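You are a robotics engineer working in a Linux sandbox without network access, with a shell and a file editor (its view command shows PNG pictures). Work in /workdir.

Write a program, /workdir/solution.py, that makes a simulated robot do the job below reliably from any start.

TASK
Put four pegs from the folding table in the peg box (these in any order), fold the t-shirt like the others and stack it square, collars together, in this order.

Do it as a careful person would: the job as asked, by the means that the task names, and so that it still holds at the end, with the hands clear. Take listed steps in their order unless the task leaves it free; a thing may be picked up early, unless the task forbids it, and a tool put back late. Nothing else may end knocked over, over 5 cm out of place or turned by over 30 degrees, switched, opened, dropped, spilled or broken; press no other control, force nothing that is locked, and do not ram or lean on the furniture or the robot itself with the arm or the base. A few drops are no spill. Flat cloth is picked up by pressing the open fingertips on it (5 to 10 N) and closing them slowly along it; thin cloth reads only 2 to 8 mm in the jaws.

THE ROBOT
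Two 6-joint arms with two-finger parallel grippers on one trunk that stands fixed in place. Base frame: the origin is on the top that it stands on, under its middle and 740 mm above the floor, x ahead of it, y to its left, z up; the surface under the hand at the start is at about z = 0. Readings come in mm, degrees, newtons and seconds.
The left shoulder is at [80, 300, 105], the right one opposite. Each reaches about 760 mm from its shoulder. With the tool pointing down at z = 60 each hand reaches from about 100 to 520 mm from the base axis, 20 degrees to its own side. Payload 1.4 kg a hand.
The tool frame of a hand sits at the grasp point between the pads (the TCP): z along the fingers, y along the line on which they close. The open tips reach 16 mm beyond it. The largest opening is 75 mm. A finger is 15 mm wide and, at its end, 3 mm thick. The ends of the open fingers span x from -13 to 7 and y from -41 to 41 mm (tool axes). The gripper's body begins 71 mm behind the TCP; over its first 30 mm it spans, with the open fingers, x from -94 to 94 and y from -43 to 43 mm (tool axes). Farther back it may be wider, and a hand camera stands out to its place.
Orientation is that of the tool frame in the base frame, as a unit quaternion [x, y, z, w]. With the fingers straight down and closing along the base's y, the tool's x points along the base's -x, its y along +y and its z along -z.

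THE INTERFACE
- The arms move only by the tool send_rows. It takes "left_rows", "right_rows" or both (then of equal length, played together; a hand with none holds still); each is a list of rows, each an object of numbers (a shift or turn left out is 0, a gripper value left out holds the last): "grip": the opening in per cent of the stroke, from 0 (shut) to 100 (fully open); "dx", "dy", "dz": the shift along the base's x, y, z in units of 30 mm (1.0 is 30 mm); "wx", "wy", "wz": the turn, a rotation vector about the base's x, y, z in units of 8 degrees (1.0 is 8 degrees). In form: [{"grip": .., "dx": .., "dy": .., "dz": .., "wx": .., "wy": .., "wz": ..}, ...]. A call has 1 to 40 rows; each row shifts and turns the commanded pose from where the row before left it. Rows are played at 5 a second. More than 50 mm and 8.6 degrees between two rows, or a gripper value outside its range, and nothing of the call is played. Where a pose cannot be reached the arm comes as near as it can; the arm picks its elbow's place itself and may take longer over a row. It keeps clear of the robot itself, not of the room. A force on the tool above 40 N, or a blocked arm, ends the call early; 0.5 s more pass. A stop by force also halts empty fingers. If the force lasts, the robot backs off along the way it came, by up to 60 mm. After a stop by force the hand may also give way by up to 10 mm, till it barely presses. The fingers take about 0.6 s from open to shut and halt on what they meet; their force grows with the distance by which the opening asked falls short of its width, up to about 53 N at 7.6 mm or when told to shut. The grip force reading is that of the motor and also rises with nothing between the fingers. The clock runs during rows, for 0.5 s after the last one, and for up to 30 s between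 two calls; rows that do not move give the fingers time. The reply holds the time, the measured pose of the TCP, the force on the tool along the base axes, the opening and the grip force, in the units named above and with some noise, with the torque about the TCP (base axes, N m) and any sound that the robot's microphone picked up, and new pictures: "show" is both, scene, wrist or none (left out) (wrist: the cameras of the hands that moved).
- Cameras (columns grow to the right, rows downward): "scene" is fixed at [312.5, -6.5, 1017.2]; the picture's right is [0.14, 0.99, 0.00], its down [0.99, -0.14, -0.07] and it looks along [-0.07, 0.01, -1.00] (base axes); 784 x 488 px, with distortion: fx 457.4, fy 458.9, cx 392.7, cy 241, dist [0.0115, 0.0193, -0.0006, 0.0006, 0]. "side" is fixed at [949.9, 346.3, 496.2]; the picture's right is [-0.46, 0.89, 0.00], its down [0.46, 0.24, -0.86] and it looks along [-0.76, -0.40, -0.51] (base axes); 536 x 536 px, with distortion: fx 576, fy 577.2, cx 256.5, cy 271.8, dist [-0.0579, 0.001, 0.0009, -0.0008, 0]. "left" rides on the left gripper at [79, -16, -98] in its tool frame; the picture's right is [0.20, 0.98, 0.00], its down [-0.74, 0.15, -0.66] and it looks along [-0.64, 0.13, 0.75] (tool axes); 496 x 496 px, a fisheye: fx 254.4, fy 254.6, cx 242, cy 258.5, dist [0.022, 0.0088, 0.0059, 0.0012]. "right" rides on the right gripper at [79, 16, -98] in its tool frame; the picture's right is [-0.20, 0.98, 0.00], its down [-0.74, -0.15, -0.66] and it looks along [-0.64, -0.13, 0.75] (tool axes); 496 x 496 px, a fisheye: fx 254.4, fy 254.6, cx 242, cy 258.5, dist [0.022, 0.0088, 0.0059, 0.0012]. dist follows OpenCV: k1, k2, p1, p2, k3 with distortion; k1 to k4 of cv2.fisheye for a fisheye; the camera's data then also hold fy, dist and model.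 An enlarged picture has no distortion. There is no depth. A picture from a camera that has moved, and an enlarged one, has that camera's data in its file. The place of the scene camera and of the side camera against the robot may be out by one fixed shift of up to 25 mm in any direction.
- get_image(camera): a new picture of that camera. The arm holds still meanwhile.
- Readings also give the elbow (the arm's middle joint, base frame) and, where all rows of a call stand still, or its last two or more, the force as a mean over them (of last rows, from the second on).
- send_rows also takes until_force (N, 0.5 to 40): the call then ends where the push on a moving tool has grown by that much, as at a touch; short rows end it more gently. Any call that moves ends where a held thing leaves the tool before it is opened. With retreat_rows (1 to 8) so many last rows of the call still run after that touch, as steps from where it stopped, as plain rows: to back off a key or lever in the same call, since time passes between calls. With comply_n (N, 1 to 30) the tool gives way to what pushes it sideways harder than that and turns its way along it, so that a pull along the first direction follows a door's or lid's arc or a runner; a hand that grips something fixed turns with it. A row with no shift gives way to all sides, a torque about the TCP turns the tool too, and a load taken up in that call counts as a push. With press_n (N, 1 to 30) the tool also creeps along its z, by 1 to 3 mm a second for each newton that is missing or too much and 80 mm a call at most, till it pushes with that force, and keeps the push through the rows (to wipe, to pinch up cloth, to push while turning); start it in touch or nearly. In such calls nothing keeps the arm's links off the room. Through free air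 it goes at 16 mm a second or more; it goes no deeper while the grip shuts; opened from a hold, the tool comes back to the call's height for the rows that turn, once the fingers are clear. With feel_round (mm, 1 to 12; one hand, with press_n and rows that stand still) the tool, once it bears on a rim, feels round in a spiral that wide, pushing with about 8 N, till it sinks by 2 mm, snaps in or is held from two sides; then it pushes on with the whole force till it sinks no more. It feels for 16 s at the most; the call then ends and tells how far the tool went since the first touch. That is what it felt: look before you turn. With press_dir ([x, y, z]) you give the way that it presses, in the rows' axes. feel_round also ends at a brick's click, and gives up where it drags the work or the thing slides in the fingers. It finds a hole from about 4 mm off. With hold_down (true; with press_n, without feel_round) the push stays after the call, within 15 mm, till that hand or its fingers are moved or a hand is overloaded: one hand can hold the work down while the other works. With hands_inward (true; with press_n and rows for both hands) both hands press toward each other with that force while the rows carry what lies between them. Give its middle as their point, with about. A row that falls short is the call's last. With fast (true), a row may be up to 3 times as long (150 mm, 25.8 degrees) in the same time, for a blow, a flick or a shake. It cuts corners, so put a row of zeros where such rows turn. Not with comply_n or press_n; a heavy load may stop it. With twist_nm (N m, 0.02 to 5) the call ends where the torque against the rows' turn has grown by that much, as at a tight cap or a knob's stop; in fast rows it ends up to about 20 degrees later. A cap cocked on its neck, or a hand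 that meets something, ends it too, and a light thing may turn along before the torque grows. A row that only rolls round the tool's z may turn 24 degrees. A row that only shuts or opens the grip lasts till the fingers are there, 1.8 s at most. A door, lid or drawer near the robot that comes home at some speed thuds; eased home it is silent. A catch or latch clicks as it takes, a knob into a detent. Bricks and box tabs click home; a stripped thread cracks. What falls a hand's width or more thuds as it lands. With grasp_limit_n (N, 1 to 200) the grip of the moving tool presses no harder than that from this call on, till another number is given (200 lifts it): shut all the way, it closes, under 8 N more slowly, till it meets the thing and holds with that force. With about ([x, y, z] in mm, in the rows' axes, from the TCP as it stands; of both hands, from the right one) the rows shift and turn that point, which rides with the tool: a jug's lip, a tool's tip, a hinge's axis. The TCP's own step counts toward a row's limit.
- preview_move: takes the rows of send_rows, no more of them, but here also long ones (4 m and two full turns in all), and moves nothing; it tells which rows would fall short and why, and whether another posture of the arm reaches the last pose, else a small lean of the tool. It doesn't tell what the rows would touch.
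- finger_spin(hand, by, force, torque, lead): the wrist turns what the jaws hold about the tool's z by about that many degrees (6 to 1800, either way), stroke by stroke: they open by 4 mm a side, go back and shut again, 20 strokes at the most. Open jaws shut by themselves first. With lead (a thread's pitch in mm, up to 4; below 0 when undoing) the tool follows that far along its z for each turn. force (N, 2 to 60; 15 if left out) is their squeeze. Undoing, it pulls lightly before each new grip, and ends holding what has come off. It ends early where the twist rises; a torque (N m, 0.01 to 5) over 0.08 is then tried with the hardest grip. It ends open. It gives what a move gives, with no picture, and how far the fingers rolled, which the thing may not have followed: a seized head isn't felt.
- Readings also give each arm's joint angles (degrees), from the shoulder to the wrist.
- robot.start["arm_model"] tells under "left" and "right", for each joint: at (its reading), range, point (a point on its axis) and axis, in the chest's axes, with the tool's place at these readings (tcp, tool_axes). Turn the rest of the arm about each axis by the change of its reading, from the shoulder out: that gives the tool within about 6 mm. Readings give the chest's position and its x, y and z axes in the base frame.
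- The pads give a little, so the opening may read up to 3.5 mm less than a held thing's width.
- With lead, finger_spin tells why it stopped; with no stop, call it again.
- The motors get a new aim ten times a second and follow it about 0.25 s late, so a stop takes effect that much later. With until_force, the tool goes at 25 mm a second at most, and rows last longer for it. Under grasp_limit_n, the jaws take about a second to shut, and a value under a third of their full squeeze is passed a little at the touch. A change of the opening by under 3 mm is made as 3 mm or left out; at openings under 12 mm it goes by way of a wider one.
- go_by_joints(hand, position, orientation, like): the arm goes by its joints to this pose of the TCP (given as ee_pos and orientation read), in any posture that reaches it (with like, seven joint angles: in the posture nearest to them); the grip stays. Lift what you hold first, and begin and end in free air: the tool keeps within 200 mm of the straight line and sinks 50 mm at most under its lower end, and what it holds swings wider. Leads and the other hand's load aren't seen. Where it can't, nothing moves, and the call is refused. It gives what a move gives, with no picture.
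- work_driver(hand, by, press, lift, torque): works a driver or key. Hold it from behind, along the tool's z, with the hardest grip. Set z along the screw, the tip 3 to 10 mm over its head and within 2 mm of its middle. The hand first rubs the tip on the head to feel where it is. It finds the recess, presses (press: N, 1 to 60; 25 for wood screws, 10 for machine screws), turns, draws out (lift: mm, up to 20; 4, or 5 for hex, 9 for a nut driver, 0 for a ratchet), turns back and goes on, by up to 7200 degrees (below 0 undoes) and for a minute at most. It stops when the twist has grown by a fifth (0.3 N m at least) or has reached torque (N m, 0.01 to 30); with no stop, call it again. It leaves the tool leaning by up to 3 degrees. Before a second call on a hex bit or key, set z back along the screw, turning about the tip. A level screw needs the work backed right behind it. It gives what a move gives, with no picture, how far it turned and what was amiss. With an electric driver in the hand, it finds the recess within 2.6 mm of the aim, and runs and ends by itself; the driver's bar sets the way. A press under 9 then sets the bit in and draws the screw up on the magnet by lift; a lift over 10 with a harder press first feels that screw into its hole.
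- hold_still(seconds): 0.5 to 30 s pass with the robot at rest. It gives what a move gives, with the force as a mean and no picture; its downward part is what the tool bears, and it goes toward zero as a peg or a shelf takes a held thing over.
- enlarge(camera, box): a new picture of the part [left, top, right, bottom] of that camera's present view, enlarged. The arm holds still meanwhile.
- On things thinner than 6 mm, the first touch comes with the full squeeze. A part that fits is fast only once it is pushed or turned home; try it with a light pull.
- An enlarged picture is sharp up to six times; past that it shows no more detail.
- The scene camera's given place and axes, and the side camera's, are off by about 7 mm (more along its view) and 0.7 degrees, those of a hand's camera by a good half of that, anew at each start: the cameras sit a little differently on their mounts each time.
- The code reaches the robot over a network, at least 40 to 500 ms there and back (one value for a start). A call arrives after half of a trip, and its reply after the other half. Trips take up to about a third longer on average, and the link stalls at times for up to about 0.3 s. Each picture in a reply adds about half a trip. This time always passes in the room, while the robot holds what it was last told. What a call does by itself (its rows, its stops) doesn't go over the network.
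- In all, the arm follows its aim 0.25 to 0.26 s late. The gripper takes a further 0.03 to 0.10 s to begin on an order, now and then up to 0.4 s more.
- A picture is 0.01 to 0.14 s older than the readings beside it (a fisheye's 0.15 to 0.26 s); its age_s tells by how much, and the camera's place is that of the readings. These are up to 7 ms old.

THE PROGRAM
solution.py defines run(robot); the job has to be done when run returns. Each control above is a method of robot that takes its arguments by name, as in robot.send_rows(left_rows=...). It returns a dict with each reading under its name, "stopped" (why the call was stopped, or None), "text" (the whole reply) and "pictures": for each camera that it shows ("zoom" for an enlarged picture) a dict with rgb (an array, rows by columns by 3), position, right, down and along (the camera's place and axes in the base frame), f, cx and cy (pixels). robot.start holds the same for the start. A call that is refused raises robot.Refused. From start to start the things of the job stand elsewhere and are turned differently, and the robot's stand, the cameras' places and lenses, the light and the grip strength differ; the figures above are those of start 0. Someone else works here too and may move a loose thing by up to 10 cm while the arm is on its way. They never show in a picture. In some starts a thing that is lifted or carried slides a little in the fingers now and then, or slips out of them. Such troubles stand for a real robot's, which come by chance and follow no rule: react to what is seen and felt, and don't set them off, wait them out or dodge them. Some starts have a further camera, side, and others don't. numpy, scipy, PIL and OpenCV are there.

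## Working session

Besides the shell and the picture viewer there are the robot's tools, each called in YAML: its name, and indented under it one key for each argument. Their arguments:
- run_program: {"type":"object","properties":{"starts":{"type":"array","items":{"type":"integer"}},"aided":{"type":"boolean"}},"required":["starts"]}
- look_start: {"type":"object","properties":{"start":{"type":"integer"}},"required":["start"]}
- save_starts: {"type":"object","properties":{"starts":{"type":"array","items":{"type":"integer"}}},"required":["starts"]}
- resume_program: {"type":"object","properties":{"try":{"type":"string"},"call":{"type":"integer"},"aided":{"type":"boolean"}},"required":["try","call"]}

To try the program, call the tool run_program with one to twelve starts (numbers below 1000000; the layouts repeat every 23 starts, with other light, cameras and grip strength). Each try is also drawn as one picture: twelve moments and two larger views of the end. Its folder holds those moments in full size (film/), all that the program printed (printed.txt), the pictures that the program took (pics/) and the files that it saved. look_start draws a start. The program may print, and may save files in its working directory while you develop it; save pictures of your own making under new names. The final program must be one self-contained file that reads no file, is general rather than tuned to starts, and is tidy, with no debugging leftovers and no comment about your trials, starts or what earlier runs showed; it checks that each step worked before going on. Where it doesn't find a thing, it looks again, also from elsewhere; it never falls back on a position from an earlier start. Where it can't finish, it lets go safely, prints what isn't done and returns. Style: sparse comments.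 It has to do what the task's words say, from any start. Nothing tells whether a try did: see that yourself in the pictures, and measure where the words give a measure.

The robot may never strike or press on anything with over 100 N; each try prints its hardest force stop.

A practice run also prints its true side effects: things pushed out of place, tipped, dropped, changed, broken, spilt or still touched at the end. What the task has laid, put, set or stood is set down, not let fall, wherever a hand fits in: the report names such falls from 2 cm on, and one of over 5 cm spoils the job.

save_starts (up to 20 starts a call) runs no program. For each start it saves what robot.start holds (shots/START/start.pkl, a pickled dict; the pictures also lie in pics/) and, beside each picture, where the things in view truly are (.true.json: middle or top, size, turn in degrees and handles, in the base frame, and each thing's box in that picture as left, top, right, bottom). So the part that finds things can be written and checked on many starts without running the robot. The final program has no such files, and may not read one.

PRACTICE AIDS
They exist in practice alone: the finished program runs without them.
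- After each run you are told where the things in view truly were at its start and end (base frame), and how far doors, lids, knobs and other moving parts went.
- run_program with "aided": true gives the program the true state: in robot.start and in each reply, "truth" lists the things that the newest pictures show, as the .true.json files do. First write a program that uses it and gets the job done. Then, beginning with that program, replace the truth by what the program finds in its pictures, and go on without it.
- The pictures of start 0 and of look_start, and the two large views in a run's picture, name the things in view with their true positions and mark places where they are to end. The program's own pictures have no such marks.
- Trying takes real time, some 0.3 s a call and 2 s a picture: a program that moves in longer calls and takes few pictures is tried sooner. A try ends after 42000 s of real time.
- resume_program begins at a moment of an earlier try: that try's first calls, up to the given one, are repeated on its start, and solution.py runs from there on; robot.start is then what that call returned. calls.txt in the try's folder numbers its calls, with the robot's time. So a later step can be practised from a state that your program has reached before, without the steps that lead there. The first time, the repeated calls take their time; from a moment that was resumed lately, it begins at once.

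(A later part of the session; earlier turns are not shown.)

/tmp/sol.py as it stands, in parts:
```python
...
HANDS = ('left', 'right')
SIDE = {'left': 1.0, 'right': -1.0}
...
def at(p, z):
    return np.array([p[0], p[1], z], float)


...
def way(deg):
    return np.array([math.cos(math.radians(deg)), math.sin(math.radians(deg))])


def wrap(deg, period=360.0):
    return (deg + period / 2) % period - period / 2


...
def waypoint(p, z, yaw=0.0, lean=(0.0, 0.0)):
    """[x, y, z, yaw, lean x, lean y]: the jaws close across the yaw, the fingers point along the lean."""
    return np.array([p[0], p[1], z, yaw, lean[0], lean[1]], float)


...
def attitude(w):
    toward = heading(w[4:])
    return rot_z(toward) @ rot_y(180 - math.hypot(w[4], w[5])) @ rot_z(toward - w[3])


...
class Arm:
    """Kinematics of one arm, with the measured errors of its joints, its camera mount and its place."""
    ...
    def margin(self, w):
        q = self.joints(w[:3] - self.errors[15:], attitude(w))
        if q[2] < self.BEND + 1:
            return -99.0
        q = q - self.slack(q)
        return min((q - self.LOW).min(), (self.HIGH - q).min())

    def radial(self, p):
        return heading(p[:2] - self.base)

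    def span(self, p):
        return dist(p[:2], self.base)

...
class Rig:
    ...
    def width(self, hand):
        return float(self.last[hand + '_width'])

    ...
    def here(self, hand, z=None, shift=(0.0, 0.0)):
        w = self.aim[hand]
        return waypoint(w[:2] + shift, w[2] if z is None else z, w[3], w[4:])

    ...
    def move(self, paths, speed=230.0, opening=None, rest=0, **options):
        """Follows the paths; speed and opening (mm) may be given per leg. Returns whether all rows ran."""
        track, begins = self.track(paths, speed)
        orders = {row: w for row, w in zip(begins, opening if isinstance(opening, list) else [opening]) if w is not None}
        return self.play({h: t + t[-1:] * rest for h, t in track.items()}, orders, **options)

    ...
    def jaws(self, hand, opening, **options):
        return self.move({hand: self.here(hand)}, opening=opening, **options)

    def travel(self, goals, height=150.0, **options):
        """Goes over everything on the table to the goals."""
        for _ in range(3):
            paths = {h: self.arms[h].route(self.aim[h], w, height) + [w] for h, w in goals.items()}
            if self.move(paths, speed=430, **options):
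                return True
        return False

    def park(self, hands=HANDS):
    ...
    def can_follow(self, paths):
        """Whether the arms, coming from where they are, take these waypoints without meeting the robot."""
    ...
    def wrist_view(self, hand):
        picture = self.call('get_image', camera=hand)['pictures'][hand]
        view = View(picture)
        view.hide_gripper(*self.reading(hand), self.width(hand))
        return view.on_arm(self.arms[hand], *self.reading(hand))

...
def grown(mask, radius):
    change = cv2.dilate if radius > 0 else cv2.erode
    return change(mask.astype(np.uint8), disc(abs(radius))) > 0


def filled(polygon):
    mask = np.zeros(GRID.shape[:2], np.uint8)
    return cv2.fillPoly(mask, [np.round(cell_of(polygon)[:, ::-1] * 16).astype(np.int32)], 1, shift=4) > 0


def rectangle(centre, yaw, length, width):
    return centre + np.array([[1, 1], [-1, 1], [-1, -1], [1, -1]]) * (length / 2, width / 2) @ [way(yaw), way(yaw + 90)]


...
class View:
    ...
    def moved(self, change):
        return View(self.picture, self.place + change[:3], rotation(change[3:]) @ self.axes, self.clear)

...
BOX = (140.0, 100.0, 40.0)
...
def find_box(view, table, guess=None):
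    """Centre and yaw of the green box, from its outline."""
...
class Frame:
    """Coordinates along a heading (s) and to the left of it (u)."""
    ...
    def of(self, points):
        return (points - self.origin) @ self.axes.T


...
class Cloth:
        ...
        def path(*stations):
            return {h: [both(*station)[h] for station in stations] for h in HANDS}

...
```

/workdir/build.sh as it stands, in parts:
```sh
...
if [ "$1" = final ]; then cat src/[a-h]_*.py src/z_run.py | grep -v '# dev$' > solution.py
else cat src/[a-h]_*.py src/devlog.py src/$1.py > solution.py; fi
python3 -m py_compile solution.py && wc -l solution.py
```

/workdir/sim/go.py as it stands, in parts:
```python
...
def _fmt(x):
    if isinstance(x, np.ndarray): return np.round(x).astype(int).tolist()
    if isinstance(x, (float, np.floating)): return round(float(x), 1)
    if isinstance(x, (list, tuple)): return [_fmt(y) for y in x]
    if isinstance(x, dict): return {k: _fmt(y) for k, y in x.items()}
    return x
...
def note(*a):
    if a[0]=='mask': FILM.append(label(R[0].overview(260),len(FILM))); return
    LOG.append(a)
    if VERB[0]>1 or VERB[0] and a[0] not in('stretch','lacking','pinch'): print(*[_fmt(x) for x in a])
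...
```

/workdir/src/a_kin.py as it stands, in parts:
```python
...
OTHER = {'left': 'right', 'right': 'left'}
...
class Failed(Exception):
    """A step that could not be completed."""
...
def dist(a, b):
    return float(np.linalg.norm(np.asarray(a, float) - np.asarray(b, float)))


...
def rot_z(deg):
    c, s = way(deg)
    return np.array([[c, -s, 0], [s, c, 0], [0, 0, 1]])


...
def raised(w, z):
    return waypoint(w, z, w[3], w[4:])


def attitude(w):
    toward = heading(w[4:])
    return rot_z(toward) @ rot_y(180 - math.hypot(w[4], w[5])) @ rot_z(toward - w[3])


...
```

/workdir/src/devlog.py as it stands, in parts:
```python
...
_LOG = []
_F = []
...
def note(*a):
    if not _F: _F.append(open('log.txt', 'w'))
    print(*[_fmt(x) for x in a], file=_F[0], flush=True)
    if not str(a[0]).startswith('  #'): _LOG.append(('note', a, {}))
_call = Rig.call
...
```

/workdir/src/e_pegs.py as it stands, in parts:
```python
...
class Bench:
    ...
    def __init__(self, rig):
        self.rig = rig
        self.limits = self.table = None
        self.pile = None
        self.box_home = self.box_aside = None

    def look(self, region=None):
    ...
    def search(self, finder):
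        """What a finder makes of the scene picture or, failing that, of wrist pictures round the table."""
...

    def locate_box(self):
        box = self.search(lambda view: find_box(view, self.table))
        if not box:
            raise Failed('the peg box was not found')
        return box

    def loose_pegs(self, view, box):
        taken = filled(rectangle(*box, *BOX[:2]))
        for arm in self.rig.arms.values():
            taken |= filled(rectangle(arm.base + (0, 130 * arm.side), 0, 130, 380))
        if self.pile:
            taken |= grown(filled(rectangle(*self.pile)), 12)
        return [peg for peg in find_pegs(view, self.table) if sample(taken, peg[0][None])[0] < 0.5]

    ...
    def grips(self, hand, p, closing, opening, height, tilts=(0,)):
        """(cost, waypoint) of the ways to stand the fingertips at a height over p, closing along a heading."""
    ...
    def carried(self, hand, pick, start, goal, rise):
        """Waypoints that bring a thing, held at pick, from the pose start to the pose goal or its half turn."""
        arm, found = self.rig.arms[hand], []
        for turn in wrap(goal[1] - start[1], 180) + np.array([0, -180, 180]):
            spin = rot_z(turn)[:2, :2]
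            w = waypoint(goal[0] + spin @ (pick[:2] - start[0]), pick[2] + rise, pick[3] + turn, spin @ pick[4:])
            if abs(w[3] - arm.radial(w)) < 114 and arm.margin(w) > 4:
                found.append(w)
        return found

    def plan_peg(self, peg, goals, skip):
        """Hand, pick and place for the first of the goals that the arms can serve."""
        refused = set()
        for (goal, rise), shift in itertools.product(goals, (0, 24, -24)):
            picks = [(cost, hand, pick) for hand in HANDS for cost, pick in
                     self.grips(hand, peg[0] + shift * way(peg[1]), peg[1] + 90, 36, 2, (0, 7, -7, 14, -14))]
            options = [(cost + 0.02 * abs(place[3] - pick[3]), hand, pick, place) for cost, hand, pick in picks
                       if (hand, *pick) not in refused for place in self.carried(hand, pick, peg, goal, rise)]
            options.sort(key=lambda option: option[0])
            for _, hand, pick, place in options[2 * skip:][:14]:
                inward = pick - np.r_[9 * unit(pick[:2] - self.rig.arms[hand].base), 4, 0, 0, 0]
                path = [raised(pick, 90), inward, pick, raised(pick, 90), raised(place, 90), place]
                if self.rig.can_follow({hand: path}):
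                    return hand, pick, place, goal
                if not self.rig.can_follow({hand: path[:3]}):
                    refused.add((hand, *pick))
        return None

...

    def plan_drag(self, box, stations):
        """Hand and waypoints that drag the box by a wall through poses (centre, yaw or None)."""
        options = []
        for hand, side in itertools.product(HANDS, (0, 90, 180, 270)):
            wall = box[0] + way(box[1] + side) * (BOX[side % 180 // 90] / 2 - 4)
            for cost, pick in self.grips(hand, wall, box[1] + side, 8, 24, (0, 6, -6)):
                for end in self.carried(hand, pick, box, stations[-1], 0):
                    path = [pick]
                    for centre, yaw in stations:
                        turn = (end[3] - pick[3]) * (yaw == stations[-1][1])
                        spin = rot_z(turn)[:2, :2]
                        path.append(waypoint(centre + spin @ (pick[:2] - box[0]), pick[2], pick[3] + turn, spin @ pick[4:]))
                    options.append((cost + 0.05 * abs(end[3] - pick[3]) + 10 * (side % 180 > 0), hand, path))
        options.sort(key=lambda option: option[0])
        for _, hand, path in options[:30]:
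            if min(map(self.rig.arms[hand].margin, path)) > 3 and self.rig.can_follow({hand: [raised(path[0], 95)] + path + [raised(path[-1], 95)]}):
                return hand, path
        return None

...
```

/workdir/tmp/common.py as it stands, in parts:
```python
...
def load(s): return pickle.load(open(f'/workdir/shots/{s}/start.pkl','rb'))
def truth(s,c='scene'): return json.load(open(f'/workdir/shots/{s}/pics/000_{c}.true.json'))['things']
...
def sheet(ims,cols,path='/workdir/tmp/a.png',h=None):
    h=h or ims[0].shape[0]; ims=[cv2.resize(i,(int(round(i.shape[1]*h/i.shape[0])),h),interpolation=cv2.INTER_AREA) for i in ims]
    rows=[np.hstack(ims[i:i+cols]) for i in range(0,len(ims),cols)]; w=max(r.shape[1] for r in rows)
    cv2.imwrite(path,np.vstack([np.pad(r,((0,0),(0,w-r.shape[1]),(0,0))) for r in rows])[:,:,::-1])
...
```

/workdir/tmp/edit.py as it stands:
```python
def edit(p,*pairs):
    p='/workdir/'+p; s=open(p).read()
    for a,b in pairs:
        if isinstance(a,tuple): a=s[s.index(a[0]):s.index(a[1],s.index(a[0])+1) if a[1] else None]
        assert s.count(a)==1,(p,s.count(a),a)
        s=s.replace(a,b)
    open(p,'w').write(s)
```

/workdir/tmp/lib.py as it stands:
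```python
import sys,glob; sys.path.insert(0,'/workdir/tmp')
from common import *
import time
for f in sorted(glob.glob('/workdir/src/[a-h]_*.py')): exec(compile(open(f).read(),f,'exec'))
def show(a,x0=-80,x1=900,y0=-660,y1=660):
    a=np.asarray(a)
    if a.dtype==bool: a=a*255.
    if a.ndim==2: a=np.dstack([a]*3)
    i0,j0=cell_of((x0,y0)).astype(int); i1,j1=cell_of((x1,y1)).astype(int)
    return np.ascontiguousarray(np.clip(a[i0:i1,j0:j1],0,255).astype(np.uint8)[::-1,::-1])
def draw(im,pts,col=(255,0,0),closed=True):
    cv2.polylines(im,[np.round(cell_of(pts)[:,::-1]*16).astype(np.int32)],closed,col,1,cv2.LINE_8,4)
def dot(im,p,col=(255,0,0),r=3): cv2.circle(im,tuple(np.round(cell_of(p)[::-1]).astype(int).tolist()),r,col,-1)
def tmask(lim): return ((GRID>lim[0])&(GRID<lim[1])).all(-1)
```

```bash
cd /workdir && cat sim/go.py sim/t7.py; sed -n 1,144p sim/fake.py
```

```text
import sys,glob,time,pickle; sys.path.insert(0,'/workdir/sim')
from fake import *
for f in sorted(glob.glob('/workdir/src/[a-h]_*.py')): exec(compile(open(f).read(),f,'exec'))
def _fmt(x):
    if isinstance(x, np.ndarray): return np.round(x).astype(int).tolist()
    if isinstance(x, (float, np.floating)): return round(float(x), 1)
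    if isinstance(x, (list, tuple)): return [_fmt(y) for y in x]
    if isinstance(x, dict): return {k: _fmt(y) for k, y in x.items()}
    return x
FILM=[]; LOG=[]; R=[None]; VERB=[0]
def note(*a):
    if a[0]=='mask': FILM.append(label(R[0].overview(260),len(FILM))); return
    LOG.append(a)
    if VERB[0]>1 or VERB[0] and a[0] not in('stretch','lacking','pinch'): print(*[_fmt(x) for x in a])
def setup(n,seed=0,**kw):
    r=R[0]=Fake(n,seed,**kw); rig=Rig(r); b=Bench(rig); b.limits=r.lim.astype(float); b.table=((GRID>r.lim[0])&(GRID<r.lim[1])).all(-1); b.pile=r.pile
    return r,rig,b
def film(r,every=1,size=260,side=False,cols=7,crop=None):
    ims=[]; keep=r.c.p.copy()
    for t,p,hands in r.film[::every]:
        r.c.X[:,:3]=p; im=r.overview(size,side).copy(); k=size/860
        for h,q in hands.items():
            if not side: cv2.circle(im,(int(size*.55-q[1]*k),int(size*.5-(q[0]-400)*k)),3,(255,0,0),-1)
        if crop: im=im[int(size*crop[0]):int(size*crop[1]),int(size*crop[2]):int(size*crop[3])]
        ims.append(label(im,f'{t:.1f} '+' '.join(str(int(q[2])) for q in hands.values())))
    r.c.X[:,:3]=keep; sheet(ims,cols)
from go import *
import copy
def shot(r,t): return label(r.overview(560)[130:480,110:480],t)
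def both(c,grips,old,new,s,z):
    return {h:waypoint(new(s,old.of(w[:2])[1]),z,w[3]+new.head-old.head,rot_z(new.head-old.head)[:2,:2]@w[4:]) for h,w in grips.items()}
def run(c,grips,stations,speed=150):
    P=[both(c,grips,*s) for s in stations]; c.carry({h:[p[h] for p in P] for h in grips},speed,rest=1)
def setpile(r,b,centre,psi):
    r.pile=b.pile=(np.array(centre,float),psi,219.,181.); m=r.lim.mean(0); d=(r.lim[1]-r.lim[0])/2; r.c.set_obstacles([(*m,0,*d,0),(*centre,psi,110,91,42)])
rows=[]
for name,kw in (('a',dict(c=10.,mus=.4)),('b',dict(c=15.,mus=.5))):
  r,rig,b=setup(0,1,heap=None,**kw); c=Folder(b); r.flat(c.frame.origin,c.frame.head); mask,strip,long=c.fold_sides(); keep=r.c.p.copy()
  for var in sys.argv[1].split(','):
    setpile(r,b,(452,347),174); r.c.place(keep); r.sleep=True; c.see()
    c.fold_end(mask,strip,-1 if var=='B' else 1,{'B':long-222,'S':long-212,'D':long-219}[var]); m=c.see(); rows.append(shot(r,name+var))
    centre,yaw,L,W=measure_packet(m); pk=Frame(centre,strip.head); L=np.ptp(pk.of(outline(m))[:,0])
    end=1 if var=='D' else -1; opts=c.end_pinches(m,pk,end)
    if var=='S':
        for h in opts: opts[h]=[(k,w+np.r_[8*pk.axes[0],0,0,0,0]) for k,w in opts[h]]
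    g=c.choose(opts); setpile(r,b,(500,60) if var=='D' else (380,200),180); G=Frame(b.pile[0],0)
    c.pinch(g,{h:-15*end*pk.axes[0] for h in g}); s0=end*(L/2-30); print(var,r.events[-2:])
    if var=='D': run(c,g,[(pk,pk,s0+10,50),(pk,G,-130,80),(pk,G,-40,76),(pk,G,80,70)],120)
    else:
        run(c,g,[(pk,pk,s0+30,80),(pk,pk,s0+120,200),(pk,pk,s0+150,310),(pk,G,-125 if var=='B' else 125,310)],200)
        run(c,g,[(pk,G,-125 if var=='B' else 125,280),(pk,G,82 if var=='B' else -82,70)],130)
    c.let_go(g,{h:9*G.axes[0]*(-1 if var=='S' else 1) for h in g}); r.hold_still(.5); rows.append(shot(r,''))
sheet(rows,6,h=260)
import sys,os; sys.path.insert(0,'/workdir/tmp'); sys.path.insert(0,'/workdir/sim')
from common import *
from cloth import Cloth as Sheet
from scipy.spatial.transform import Rotation as Rot
import math
H=('left','right')
def layout(n):
    T={t['name']:t for c in('left','right','scene') for t in truth(n,c)}
    y=T.get('folded yellow t-shirt'); short=y['centre'][0]>620
    lim=np.array([[-50,-350],[950,350]]) if short else np.array([[-50,{3:-460,21:-460,6:-560,13:-560}.get(n%23,-358)],[650,0]],float)
    if not short: lim[1,1]=lim[0,1]+1000
    return lim,(np.array(y['centre'][:2]),y['yaw']+90,219.,181.),np.array(T['blue t-shirt']['centre'][:2]),np.array(T['blue t-shirt']['own_corners'][3][:2])
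def wy(d): return np.array([math.cos(math.radians(d)),math.sin(math.radians(d))])
class Fake:
    class Refused(Exception): pass
    def __init__(s,n,seed=0,heap='sleeve',noise=2.5,**kw):
        s.rng=np.random.default_rng(seed); s.start=load(n); s.lim,s.pile,hc,tip=layout(n); s.t=0; s.awake=0; s.film=[]; s.events=[]
        s.c=c=Sheet(**kw); m=s.lim.mean(0); d=(s.lim[1]-s.lim[0])/2
        c.set_obstacles([(*m,0,*d,0)])
        s.cmd={h:(np.array(s.start[h+'_ee_pos'],float),Rot.from_quat(s.start[h+'_orientation'])) for h in H}
        s.pose=dict(s.cmd); s.w={h:75. for h in H}; s.wc=dict(s.w); s.hold={h:None for h in H}; s.err={h:s.rng.normal(0,noise,3)*(1,1,.5) for h in H}
        s.home={h:s.cmd[h] for h in H}; s.sleep=False; s.rec=False
        if heap in('sleeve','random'): s.make_heap(hc,tip,heap,seed)
        c.set_obstacles([(*m,0,*d,0),(*s.pile[0],s.pile[1],110,91,42)])
    def make_heap(s,hc,tip,kind,seed):
        c=s.c; f=f'/workdir/sim/heaps/{kind}{seed%12}.npy'; r=np.random.default_rng(seed%12)
        if not os.path.exists(f):
            OB=c.OB; c.set_obstacles([(0,0,0,2000,2000,0)])
            uv=(242,85) if kind=='sleeve' else c.uv[r.integers(c.n)]
            c.place(np.c_[c.uv-uv,np.full(c.n,3)]); i=np.argsort(np.linalg.norm(c.uv-uv,axis=1))[:3]; p0=c.p[i].copy(); a=r.uniform(0,6.3); k=r.uniform(4,9)
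            for j in range(90): c.advance(.02,{'a':(i,p0+(0,0,6.2*j))})
            for j in range(200):
                t=j/199; R=60*min(1,4*t); c.advance(.02,{'a':(i,p0+(R*math.cos(a+k*t),R*math.sin(a+k*t),552-490*t))})
            p0=c.p[i].copy(); m=c.p.mean(0); d=p0.mean(0)[:2]-m[:2]; d/=np.linalg.norm(d); e=np.r_[m[:2]+d*135,8]-p0.mean(0)
            if kind=='sleeve':
                for j in range(40): c.advance(.02,{'a':(i,p0+e*(j+1)/40)})
            for j in range(50): c.advance(.02)
            os.makedirs('/workdir/sim/heaps',exist_ok=True); np.save(f,c.p); c.OB=OB
        p=np.load(f); p[:,:2]-=p[:,:2].mean(0); d=p[c.near((250,80)),:2]; e=tip-hc
        p[:,:2]=p[:,:2]@Rot.from_euler('z',math.atan2(e[1],e[0])-math.atan2(d[1],d[0])).as_matrix()[:2,:2].T+hc
        q=(p[:,:2]-s.pile[0])@np.array([wy(s.pile[1]),wy(s.pile[1]+90)]).T; away=hc-s.pile[0]; away/=np.linalg.norm(away)
        for _ in range(40):
            if (np.abs((p[:,:2]-s.pile[0])@np.array([wy(s.pile[1]),wy(s.pile[1]+90)]).T)<(125,106)).all(1).any(): p[:,:2]+=5*away
        c.place(p); s.sleep=True
    def flat(s,origin,head,front_up=False):
        c=s.c; c.place(np.c_[origin+(400-c.uv[:,1:])*wy(head)+c.uv[:,:1]*wy(head+90)*(-1 if front_up else 1),np.full(c.n,2.)]); s.sleep=True
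    def ground(s,p):
        q=(p[:2]-s.pile[0])@np.array([wy(s.pile[1]),wy(s.pile[1]+90)]).T
        return 42 if (np.abs(q)<(110,91)).all() else 0
    def tick(s,cmd,wc):
        c=s.c; P={}; s.t+=.02
        for h in H:
            p,R=cmd[h]; p=p+s.err[h]; M=R.as_matrix(); low=16*-M[2,2]+6*abs(M[2,0])+(s.w[h]/2+2)*abs(M[2,1]); g=s.ground(p+16*M[:,2])
            if p[2]-low<g+1: p=np.r_[p[:2],g+1+low]
            P[h]=[p,M]
        if all(s.hold[h] for h in H):
            (i,a),(j,b)=[(s.hold[h]['ids'],P[h][0]+s.hold[h]['now']@P[h][1].T) for h in H]
            ex=np.linalg.norm(a[:,None]-b,axis=2)-1.015*np.linalg.norm(c.uv[i][:,None]-c.uv[j],axis=2)
            if ex.max()>0:
                d=b.mean(0)-a.mean(0); d*=ex.max()/2/np.linalg.norm(d); P['left'][0]=P['left'][0]+d; P['right'][0]=P['right'][0]-d
        T={}; near=False
        for h in H:
            p,M=P[h]; s.pose[h]=(p-s.err[h],cmd[h][1]); k=s.hold[h]; w=s.w[h]
            near|=p[2]<220 and np.abs(c.p-p).max(1).min()<90
            if wc[h]<w-.1 and k is None and near and w>8 and p[2]-s.ground(p)<50:
                q=(c.p-p)@M; tips=p+16*M[:,2]; rel=c.p-tips; ex=np.cross(M[:,1],(0,0,1)); ex/=np.linalg.norm(ex)
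                ids=np.nonzero((np.abs(rel@ex)<8.5)&(np.abs(q[:,1])<w/2+2)&(rel[:,2]>-3)&(rel[:,2]<32))[0]
                if len(ids)>=3 and np.ptp(q[ids,1])>7:
                    q=q[ids]; y=q[:,1]; mid=(y.max()+y.min())/2; half=np.ptp(y)/2; zz=rel[ids,2]-rel[ids,2].min(); e=q.copy()
                    top=zz.max(); e[:,1]=np.clip((y-mid)/6,-1,1)*(3+(top-zz)*.7); e+=np.outer(half-np.abs(y-mid),M[2])*.9
                    k=s.hold[h]=dict(ids=ids,a=q,b=e,w0=w,wid=max(2.2,2.2*len(ids)/9),now=q); s.events.append((round(s.t,1),h,'pinch',len(ids),np.round(c.uv[ids].mean(0)),np.round(np.ptp(c.uv[ids],axis=0))))
            s.w[h]=w=max(w+np.clip(wc[h]-w,-2.5,2.5),k['wid'] if k else 0)
            if k:
                if wc[h]>k['wid']+4 and wc[h]>=w and k.get('shut'): s.hold[h]=None
                else:
                    f=np.clip((k['w0']-w)/max(k['w0']-k['wid'],1),0,1); k['shut']=k.get('shut') or f>.95
                    k['now']=k['a']+(k['b']-k['a'])*f; t=p+k['now']@M.T; t[:,2]=np.maximum(t[:,2],2); T[h]=(k['ids'],t)
        if T: s.sleep=False
        if near or not s.sleep: s.awake+=.02
        if not s.sleep:
            c.advance(.02,T)
            s.still=getattr(s,'still',0)+1 if not T and (c.speed()<25 or not near) else 0
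            if s.still>25: s.sleep=True; c.O[:]=c.X
            if s.rec and int(round(s.t/.02))%s.rec==0: s.film.append((s.t,c.p.copy(),{h:P[h][0] for h in H}))
    def reply(s,**pics):
        r=dict(time=round(s.t,1),stopped=None,text='',pictures=pics)
        for h in H: r.update({h+'_ee_pos':s.pose[h][0].tolist(),h+'_orientation':s.pose[h][1].as_quat().tolist(),h+'_width':round(float(s.w[h]),1),h+'_ft_force':[0,0,0]})
        return r
    def send_rows(s,fast=False,**kw):
        n=max(len(kw.get(h+'_rows',[])) for h in H); assert 1<=n<=40; K={}; G={}
        for h in H:
            K[h]=[s.cmd[h]]; G[h]=[]
            for r in kw.get(h+'_rows',[{}]*n):
                d=30*np.array([r.get(k,0) for k in('dx','dy','dz')]); a=8*np.array([r.get(k,0) for k in('wx','wy','wz')])
                assert np.linalg.norm(d)<=(150 if fast else 50) and np.linalg.norm(a)<=(25.8 if fast else 8.6),(d,a)
                K[h].append((K[h][-1][0]+d,Rot.from_rotvec(a,degrees=True)*K[h][-1][1])); s.wc[h]=r['grip']*.75 if 'grip' in r else s.wc[h]; G[h].append(s.wc[h])
            s.cmd[h]=K[h][-1]; assert len(G[h])==n
        W0=dict(s.w); N=10*n+38
        if s.sleep and all(min(k[0][2] for k in K[h])>130 for h in H) and not any(s.hold.values()):
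            s.t+=N*.02; s.pose=dict(s.cmd); s.w=dict(s.wc); return s.reply()
        t=(np.arange(N)+1)/10; P={}
        from scipy.spatial.transform import Slerp
        for h in H:
            pp=np.array([k[0] for k in K[h]]); ts=[np.clip(t-1.25+o,0,n) for o in(-.5,0,.5)]
            P[h]=(np.mean([np.stack([np.interp(u,range(n+1),pp[:,j]) for j in range(3)],1) for u in ts],0),Slerp(range(n+1),Rot.concatenate([k[1] for k in K[h]]))(ts[1]))
        for i in range(N): s.tick({h:(P[h][0][i],P[h][1][i]) for h in H},{h:G[h][min(n-1,(i-5)//10)] if i>=5 else (W0[h] if not s.hold[h] else 0) for h in H})
        return s.reply()
    def hold_still(s,seconds):
        for i in range(int(seconds/.02)): s.tick(s.cmd,s.wc)
        return s.reply()
    def preview_move(s,**kw): return dict(text='ok')
    def render(s,cam,shape):
        v,u=np.indices(shape); a=(u-cam['cx'])/cam['f']; b=(v-cam['cy'])/cam.get('fy',cam['f']); r=np.hypot(a,b)+1e-9; k=cam.get('dist')
        if cam.get('model')=='fisheye':
            t=r/(1+k[0]*r*r); t=r/(1+k[0]*t*t+k[1]*t**4); d=np.stack([a/r*np.sin(t),b/r*np.sin(t),np.cos(t)],-1)
        else:
            g=1 if k is None else 1+k[0]*r*r+k[1]*r**4; d=np.stack([a/g,b/g,np.ones(shape)],-1)
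        d=d@np.stack([cam['right'],cam['down'],cam['along']]); o=np.array(cam['position'],float); sl=d[...,:2]/np.maximum(-d[...,2:],1e-3)
        p=o[:2]+sl*o[2]; im=np.where(((p>s.lim[0])&(p<s.lim[1])).all(-1)[...,None],(160,118,85),(150,150,140)).astype(np.uint8)
        q=(o[:2]+sl*(o[2]-36)-s.pile[0])@np.array([wy(s.pile[1]),wy(s.pile[1]+90)]).T; au=np.abs(q[...,1])
        im[(au<90.5)&(q[...,0]>-109.5)&(q[...,0]<109.5-np.interp(au,[0,30,55,91],[14,11,0,14]))]=(235,185,60)
        c=s.c; P=c.p.astype(float); uv=np.round(np.clip(project(cam,P),-2000,2000)*16).astype(np.int32); T=c.tri
        n=np.cross(P[T[:,1]]-P[T[:,0]],P[T[:,2]]-P[T[:,0]]); n/=np.linalg.norm(n,axis=1)[:,None]+1e-9; m=P[T].mean(1); front=((o-m)*n).sum(1)*s.FRONT>0
        col=(0.5+0.5*np.abs(n[:,2]))[:,None]*(90,145,215); tu=c.uv[T].mean(1); col[front&(np.abs(tu[:,0])<12)&(tu[:,1]>28)&(tu[:,1]<42)]=(200,40,50)
        if s.debug: col[front]*=(1,1.25,.9); col[tu[:,1]>388]*=.6; col[np.abs(tu[:,0])>165]*=(1.7,1,1)
        for i in np.argsort(-np.linalg.norm(m-o,axis=1)):
            if m[i,2]>-30: cv2.fillConvexPoly(im,uv[T[i]],col[i].tolist(),8,4)
        return cv2.GaussianBlur(im,(0,0),.6)
    FRONT=1; debug=False
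    def get_image(s,camera):
        p=dict(s.start['pictures'][camera])
        if camera!='scene':
            R=(s.pose[camera][1]*s.home[camera][1].inv()).as_matrix()
            p['position']=s.pose[camera][0]+R@(np.array(p['position'])-s.home[camera][0])
            for k in('right','down','along'): p[k]=R@np.array(p[k])
        p['rgb']=s.render(p,p['rgb'].shape[:2]); return dict(pictures={camera:p},text='')
    def enlarge(s,camera,box):
        p={k:v for k,v in s.start['pictures'][camera].items() if k not in('dist','fy','model')}; z=min(784/(box[2]-box[0]),488/(box[3]-box[1]))
        p.update(f=p['f']*z,cx=(p['cx']-(box[0]+box[2])/2)*z+392,cy=(p['cy']-(box[1]+box[3])/2)*z+244); p['rgb']=s.render(p,(488,784))
        return dict(pictures={'zoom':p},text='')
    def overview(s,size=300,side=False):
        k=size/860; cam=dict(position=[400,0,5000],right=[0,-1,0],down=[-1,0,0],along=[0,0,-1],f=5000*k,cx=size*.55,cy=size*.5)
        if side: cam=dict(position=[400+3500,0,3700],right=[0,1,0],down=[.707,0,-.707],along=[-.707,0,-.707],f=5000*k,cx=size*.55,cy=size*.5)
        s.debug=True; im=s.render(cam,(size,int(size*1.1))); s.debug=False; return im
```

```bash
cd /workdir && ls runs/008_start8 runs/008_start8/film | head -40; python3 -c "
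import sys; sys.path.insert(0,'tmp')
from common import *
a=load(0)['pictures']['side']['rgb']; 
ims=[a]
for s in (4,8,10,11,19,22):
    p=load(s)['pictures']
    if 'side' in p: ims.append(p['side']['rgb'])
sheet(ims[:3],3,h=536)"
```

```text
runs/008_start8:
calls.txt
film
film.png
log.pkl
log.txt
pics
printed.txt
solution.py

runs/008_start8/film:
00_0s.png
01_22s.png
02_43s.png
03_73s.png
04_91s.png
05_112s.png
06_125s.png
07_153s.png
08_174s.png
09_210s.png
10_224s.png
11_250s.png
```

View /workdir/tmp/a.png

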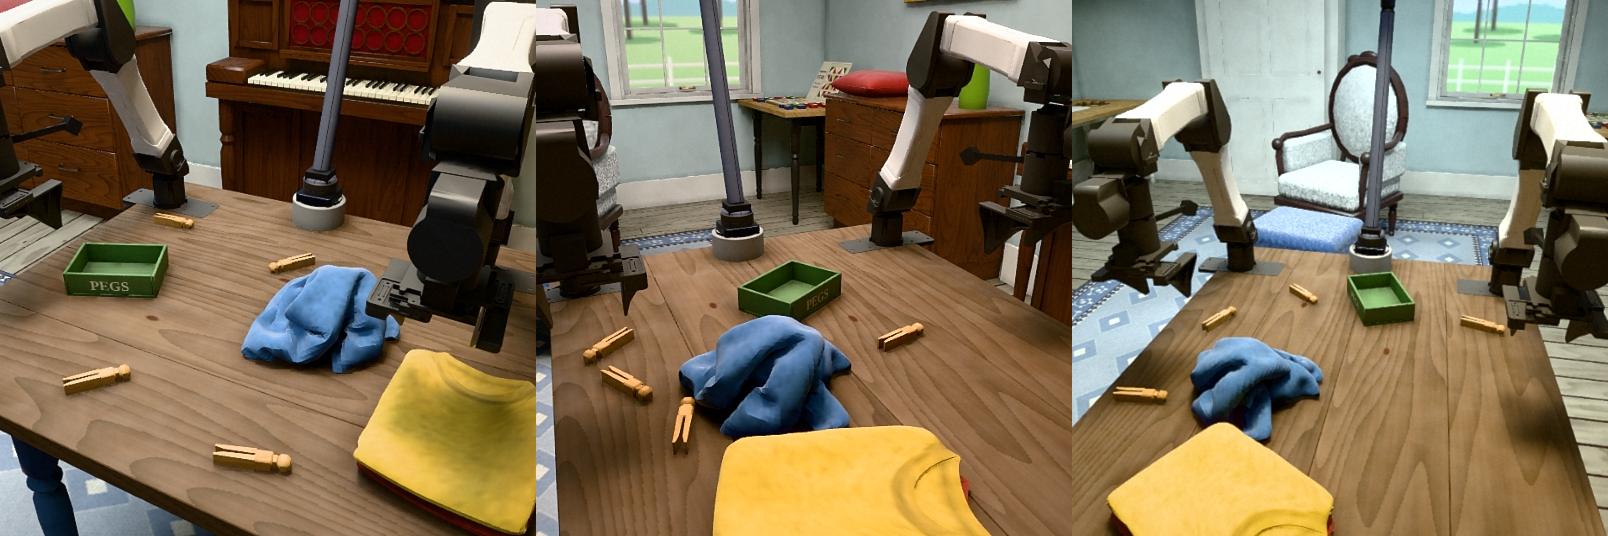

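```bash
cd /workdir && cat tmp/edit.py; cat > tmp/sq.py <<'E'
from lib import *
P=[];Bx=[]
for n in range(23):
    T=[t for c in('scene',) for t in truth(n,c)]
    P+=[t['centre'][:2] for t in T if t['name']=='peg']; Bx+=[(n,*t['centre'][:2],t['yaw']) for t in T if t['name']=='peg box']
P=np.array(P); print(P.min(0),P.max(0)); print([tuple(int(v) for v in b) for b in Bx])
arms={h:Arm(h) for h in HANDS}
def body(hand):
    plate=[(x,y,z) for x in(-94,-40,15) for y in(-43,43) for z in(-71,-101)]
    cam=[(79+a,-16*SIDE[hand]+b,-98+c) for a,b,c in np.vstack([np.eye(3),-np.eye(3)])*17]
    fing=[(x,y,z) for z,xs,ys in((-15,(-16,8),9),(-45,(-22,10),14)) for x in xs for y in(-ys,ys)]
    return np.array(plate+cam+fing,float)
def best(hand,G,end,u,top=42):
    arm=arms[hand]; p=G(end*119,u); az=arm.radial(p); inw=G.head+(180 if end>0 else 0); out=[]
    for k,roll in itertools.product(range(0,61,10),range(-105,106,15)):
        phi=az+np.clip(wrap(inw-az),-k,k)
        for lam in range(20,80,3):
            w=waypoint(p,0,phi+roll,lam*way(phi)); R=attitude(w); w[:3]=at(p,12)-12*R[:,2]
            if arm.margin(w)>3:
                B=w[:3]+body(hand)@R.T; q=np.abs(G.of(B[:,:2]))-(115,95); gap=np.minimum(B[:,2],np.maximum(q.max(1),B[:,2]-top))
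                out.append((round(gap.min(),1),k,roll,lam)); break
    return sorted(out,reverse=True)[:2]
for n,c,t in ((4,(681,-121),-110),(8,(710,-77),-120),(10,(706,-101),-102),(11,(691,-65),-104),(19,(720,-133),-79),(22,(681,-71),-61)):
    G=Frame(c,t)
    for u in(-55,-30): print(n,u,'L',round(arms['left'].span(G(-119,u))),best('left',G,-1,u),'R',round(arms['right'].span(G(119,u))),best('right',G,1,u))
E
cd tmp && python3 sq.py
```

```text
def edit(p,*pairs):
    p='/workdir/'+p; s=open(p).read()
    for a,b in pairs:
        if isinstance(a,tuple): a=s[s.index(a[0]):s.index(a[1],s.index(a[0])+1) if a[1] else None]
        assert s.count(a)==1,(p,s.count(a),a)
        s=s.replace(a,b)
    open(p,'w').write(s)
[  48. -455.] [605. 262.]
[(0, 347, -200, 114), (1, 407, -224, 155), (2, 157, -148, 161), (3, 529, -313, 118), (4, 248, 8, 121), (5, 544, -144, 160), (6, 330, -231, -18), (7, 325, -224, -10), (8, 182, 40, 23), (9, 507, -87, 109), (10, 266, 156, 75), (11, 275, -20, 93), (12, 518, -111, 93), (13, 453, -420, 73), (14, 519, -107, -68), (15, 269, -238, -51), (16, 457, -190, 34), (17, 296, -199, 104), (18, 398, -243, 11), (19, 147, 118, -162), (20, 385, -177, -160), (21, 464, -279, -151), (22, 352, 116, 68)]
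4 -55 L 676 [(np.float64(10.9), 50, -75, 62), (np.float64(9.9), 50, -60, 56)] R 536 [(np.float64(14.8), 60, -90, 41), (np.float64(12.2), 60, -75, 41)]
4 -30 L 700 [(np.float64(10.9), 50, -75, 62), (np.float64(7.4), 40, -90, 65)] R 558 [(np.float64(19.9), 60, -90, 53), (np.float64(18.3), 60, -75, 53)]
8 -55 L 706 [(np.float64(5.9), 50, -75, 65), (np.float64(0.7), 40, -90, 65)] R 563 [(np.float64(17.8), 60, 75, 53), (np.float64(17.8), 50, 75, 53)]
8 -30 L 731 [(np.float64(2.2), 40, -75, 65), (np.float64(0.8), 40, -90, 65)] R 580 [(np.float64(18.2), 60, 75, 56), (np.float64(18.2), 50, 75, 56)]
10 -55 L 675 [(np.float64(11.5), 50, -60, 56), (np.float64(10.9), 50, -75, 62)] R 575 [(np.float64(15.6), 60, -45, 59), (np.float64(14.1), 50, -75, 44)]
10 -30 L 699 [(np.float64(10.9), 50, -75, 62), (np.float64(8.8), 40, -60, 56)] R 599 [(np.float64(18.2), 50, -75, 56), (np.float64(17.3), 50, -60, 56)]
11 -55 L 651 [(np.float64(13.1), 40, 45, 62), (np.float64(12.2), 40, 90, 59)] R 565 [(np.float64(17.9), 60, -90, 59), (np.float64(17.3), 60, -60, 56)]
11 -30 L 676 [(np.float64(10.9), 50, -75, 62), (np.float64(10.3), 50, -60, 56)] R 587 [(np.float64(17.6), 50, -75, 50), (np.float64(16.4), 50, -60, 50)]
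19 -55 L 669 [(np.float64(18.2), 30, 75, 56), (np.float64(17.6), 30, 90, 56)] R 630 [(np.float64(8.0), 60, 45, 53), (np.float64(7.2), 50, -45, 65)]
19 -30 L 688 [(np.float64(16.6), 20, 45, 56), (np.float64(15.4), 20, 60, 56)] R 655 [(np.float64(7.9), 40, -90, 62), (np.float64(6.8), 40, -75, 62)]
22 -55 L 593 [(np.float64(18.9), 60, -90, 50), (np.float64(18.9), 50, -90, 50)] R 638 [(np.float64(3.5), 60, 60, 62), (np.float64(3.2), 40, -105, 53)]
22 -30 L 606 [(np.float64(19.6), 60, -90, 56), (np.float64(19.6), 50, -90, 56)] R 662 [(np.float64(3.8), 40, -90, 65), (np.float64(2.2), 40, -75, 65)]
```

```bash
cd /workdir && sed -i 's/\[a-h\]_/[a-j]_/g' build.sh tmp/lib.py sim/go.py && cat > /tmp/e1.py <<'E'
import sys; sys.path.insert(0,'/workdir/tmp')
from edit import edit
edit('src/devlog.py',("    if not str(a[0]).startswith('  #'): _LOG.append(('note', a, {}))","    if not str(a[0]).startswith('  #'): _LOG.append(('note', tuple(repr(x) if isinstance(x, (Exception, Frame)) else x for x in a), {}))"),
("    print(*[_fmt(x) for x in a], file=_F[0], flush=True)","    print(*(['mask'] if a[0] == 'mask' else [_fmt(x) for x in a]), file=_F[0], flush=True)"),
("    if isinstance(x, dict):","    if isinstance(x, Frame): return _fmt([x.origin, x.head])\n    if isinstance(x, dict):"))
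edit('src/e_pegs.py',
("        self.box_home = self.box_aside = None\n","        self.box = self.box_home = None\n"),
("""        taken = filled(rectangle(*box, *BOX[:2]))
""","""        taken = filled(rectangle(*box, *BOX[:2])) | ~grown(self.table, -30)
"""),
("""            for _, hand, pick, place in options[2 * skip:][:14]:
""","""            for _, hand, pick, place in options[2 * skip:][:10]:
"""),
(("    def plan_drag(self, box, stations):",None),'''    def plan_drag(self, stations):
        """Hand and waypoints that drag the box by a wall through poses (centre, yaw)."""
        box, options = self.box, []
        for hand, side in itertools.product(HANDS, (0, 90, 180, 270)):
            arm = self.rig.arms[hand]
            wall = box[0] + way(box[1] + side) * (BOX[side % 180 // 90] / 2 - 4)
            for cost, pick in self.grips(hand, wall, box[1] + side, 8, 24, (0, 6, -6)):
                path = [pick] + [moved(pick, box, station) for station in stations]
                if all(arm.margin(w) > 4 and abs(w[3] - arm.radial(w)) < 114 for w in path):
                    options.append((cost + 10 * (side % 180 > 0), hand, path))
        options.sort(key=lambda option: option[0])
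        for _, hand, path in options[:20]:
            if self.rig.can_follow({hand: [raised(path[0], 95)] + path + [raised(path[-1], 95)]}):
                return hand, path, stations[-1]
        return None

    def drag_box(self, hand, path, goal):
        rig = self.rig
        rig.park([OTHER[hand]])
        rig.travel({hand: raised(path[0], 95)}, opening=26, rest=1)
        now = find_box(rig.wrist_view(hand), self.table, self.box)
        note('box', now, self.box)  # dev
        if now and dist(now[0], self.box[0]) > 12:
            self.box = now
            return
        if rig.move({hand: [raised(path[0], 68), path[0]]}, speed=90, rest=1):
            rig.jaws(hand, 0, grasp_limit_n=25)
            if 2 < rig.width(hand) < 15 and rig.move({hand: path[1:]}, speed=130, rest=1):
                self.box = goal
            rig.jaws(hand, 22, grasp_limit_n=200)
        rig.move({hand: rig.here(hand, 95)}, speed=150, rest=1)
        self.box = find_box(rig.wrist_view(hand), self.table, self.box) or self.locate_box(self.box)

    def slide_box(self, goal):
        """Brings the box to a pose; near the trunk it goes straight in and out."""
        for _ in range(6):
            centre, yaw = self.box
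            note('slide', self.box, goal)  # dev
            if dist(centre, goal[0]) < 18 and abs(yaw - goal[1]) < 10:
                return
            leave = enter = []
            if dist(centre, goal[0]) > 45:
                leave = [(np.array([190.0, centre[1]]), yaw)] if centre[0] < 170 else []
                enter = [(goal[0] + (140, 0), goal[1])] if goal[0][0] < 100 else []
            halfway = np.array([280.0, (centre[1] + goal[0][1]) / 2]), (yaw + goal[1]) / 2
            plan = self.plan_drag(leave + enter + [goal]) or self.plan_drag(leave + [halfway])
            if plan is None:
                return
            self.drag_box(*plan)

    def clear_box(self):
        """Slides the box beside the trunk, to make room for the shirt."""
        self.box = self.box_home = self.locate_box()
        x = max(self.limits[0, 0], -45) + BOX[0] / 2 + 6
        for side in math.copysign(1, self.box[0][1]) * np.array([1, -1]):
            self.slide_box((np.array([x, 124 * side]), self.box[1] - wrap(self.box[1], 180)))
            if self.box[0][0] < 70:
                return
        raise Failed('the peg box could not be moved out of the way')

    def restore_box(self):
        if self.box_home:
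            self.slide_box(self.box_home)
            if dist(self.box[0], self.box_home[0]) > 40 or abs(self.box[1] - self.box_home[1]) > 25:
                raise Failed('the peg box is not back in its place')
'''),
("""    def locate_box(self):
        box = self.search(lambda view: find_box(view, self.table))""","""    def locate_box(self, guess=None):
        box = self.search(lambda view: find_box(view, self.table, guess))"""),
("""            spin = rot_z(turn)[:2, :2]
            w = waypoint(goal[0] + spin @ (pick[:2] - start[0]), pick[2] + rise, pick[3] + turn, spin @ pick[4:])
""","""            w = raised(moved(pick, start, (goal[0], start[1] + turn)), pick[2] + rise)
"""))
edit('src/a_kin.py',("def attitude(w):",'''def moved(w, start, goal):
    """A waypoint that rides along from one pose (centre, heading) to another."""
    spin = rot_z(goal[1] - start[1])[:2, :2]
    return waypoint(goal[0] + spin @ (w[:2] - start[0]), w[2], w[3] + goal[1] - start[1], spin @ w[4:])


def attitude(w):'''))
E
python3 /tmp/e1.py; cat tmp/dry2.py; grep -n "def moved" -r src
```

```text
import sys,os; sys.path.insert(0,'/workdir/tmp')
from common import *
from scipy.spatial.transform import Rotation as Rot
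import copy
class Fake:
    class Refused(Exception): pass
    def __init__(s,n):
        s.start=load(n); s.st={k:v for k,v in s.start.items() if k!='pictures'}; s.t=0
    def rep(s,**k): return dict(s.st,stopped=None,text='',pictures=k)
    def send_rows(s,**kw):
        for h in('left','right'):
            for r in kw.get(h+'_rows',[]):
                s.st[h+'_ee_pos']=np.array(s.st[h+'_ee_pos'])+30*np.array([r.get(k,0) for k in('dx','dy','dz')])
                s.st[h+'_orientation']=(Rot.from_rotvec(8*np.array([r.get(k,0) for k in('wx','wy','wz')]),degrees=True)*Rot.from_quat(s.st[h+'_orientation'])).as_quat()
                if 'grip' in r: s.st[h+'_width']=max(r['grip']*.75,10)
        return s.rep()
    def preview_move(s,**kw): return dict(text='ok')
    def get_image(s,camera):
        p=dict(s.start['pictures'][camera])
        if camera!='scene':
            R0=Rot.from_quat(s.start[camera+'_orientation']).as_matrix(); R=Rot.from_quat(s.st[camera+'_orientation']).as_matrix()@R0.T
            p['position']=np.array(s.st[camera+'_ee_pos'])+R@(np.array(p['position'])-s.start[camera+'_ee_pos'])
            for k in('right','down','along'): p[k]=R@np.array(p[k])
            # render from scene picture
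            v,u=np.indices((496,496)); a=(u-p['cx'])/p['f']; b=(v-p['cy'])/p['f']; r=np.hypot(a,b)+1e-9; t=r/(1+p['dist'][0]*r*r)
            d=np.stack([a/r*np.sin(t),b/r*np.sin(t),np.cos(t)],-1)@np.stack([p['right'],p['down'],p['along']])
            P=p['position']-d*p['position'][2]/np.minimum(d[...,2:],-1e-3)
            uv=project(s.start['pictures']['scene'],P).astype(np.float32)
            p['rgb']=cv2.remap(s.start['pictures']['scene']['rgb'],uv,None,cv2.INTER_LINEAR)
        return s.rep(**{camera:p})
    def enlarge(s,camera,box): return s.rep(zoom=s.start['pictures'][camera])
os.makedirs('/workdir/tmp/dry',exist_ok=True); os.chdir('/workdir/tmp/dry')
ns={}; exec(compile(open('/workdir/solution.py').read(),'solution.py','exec'),ns); ns['dump']=lambda r:None
ns['run'](Fake(int(sys.argv[1])))
src/c_view.py:58:    def moved(self, change):
src/a_kin.py:77:def moved(w, start, goal):
```

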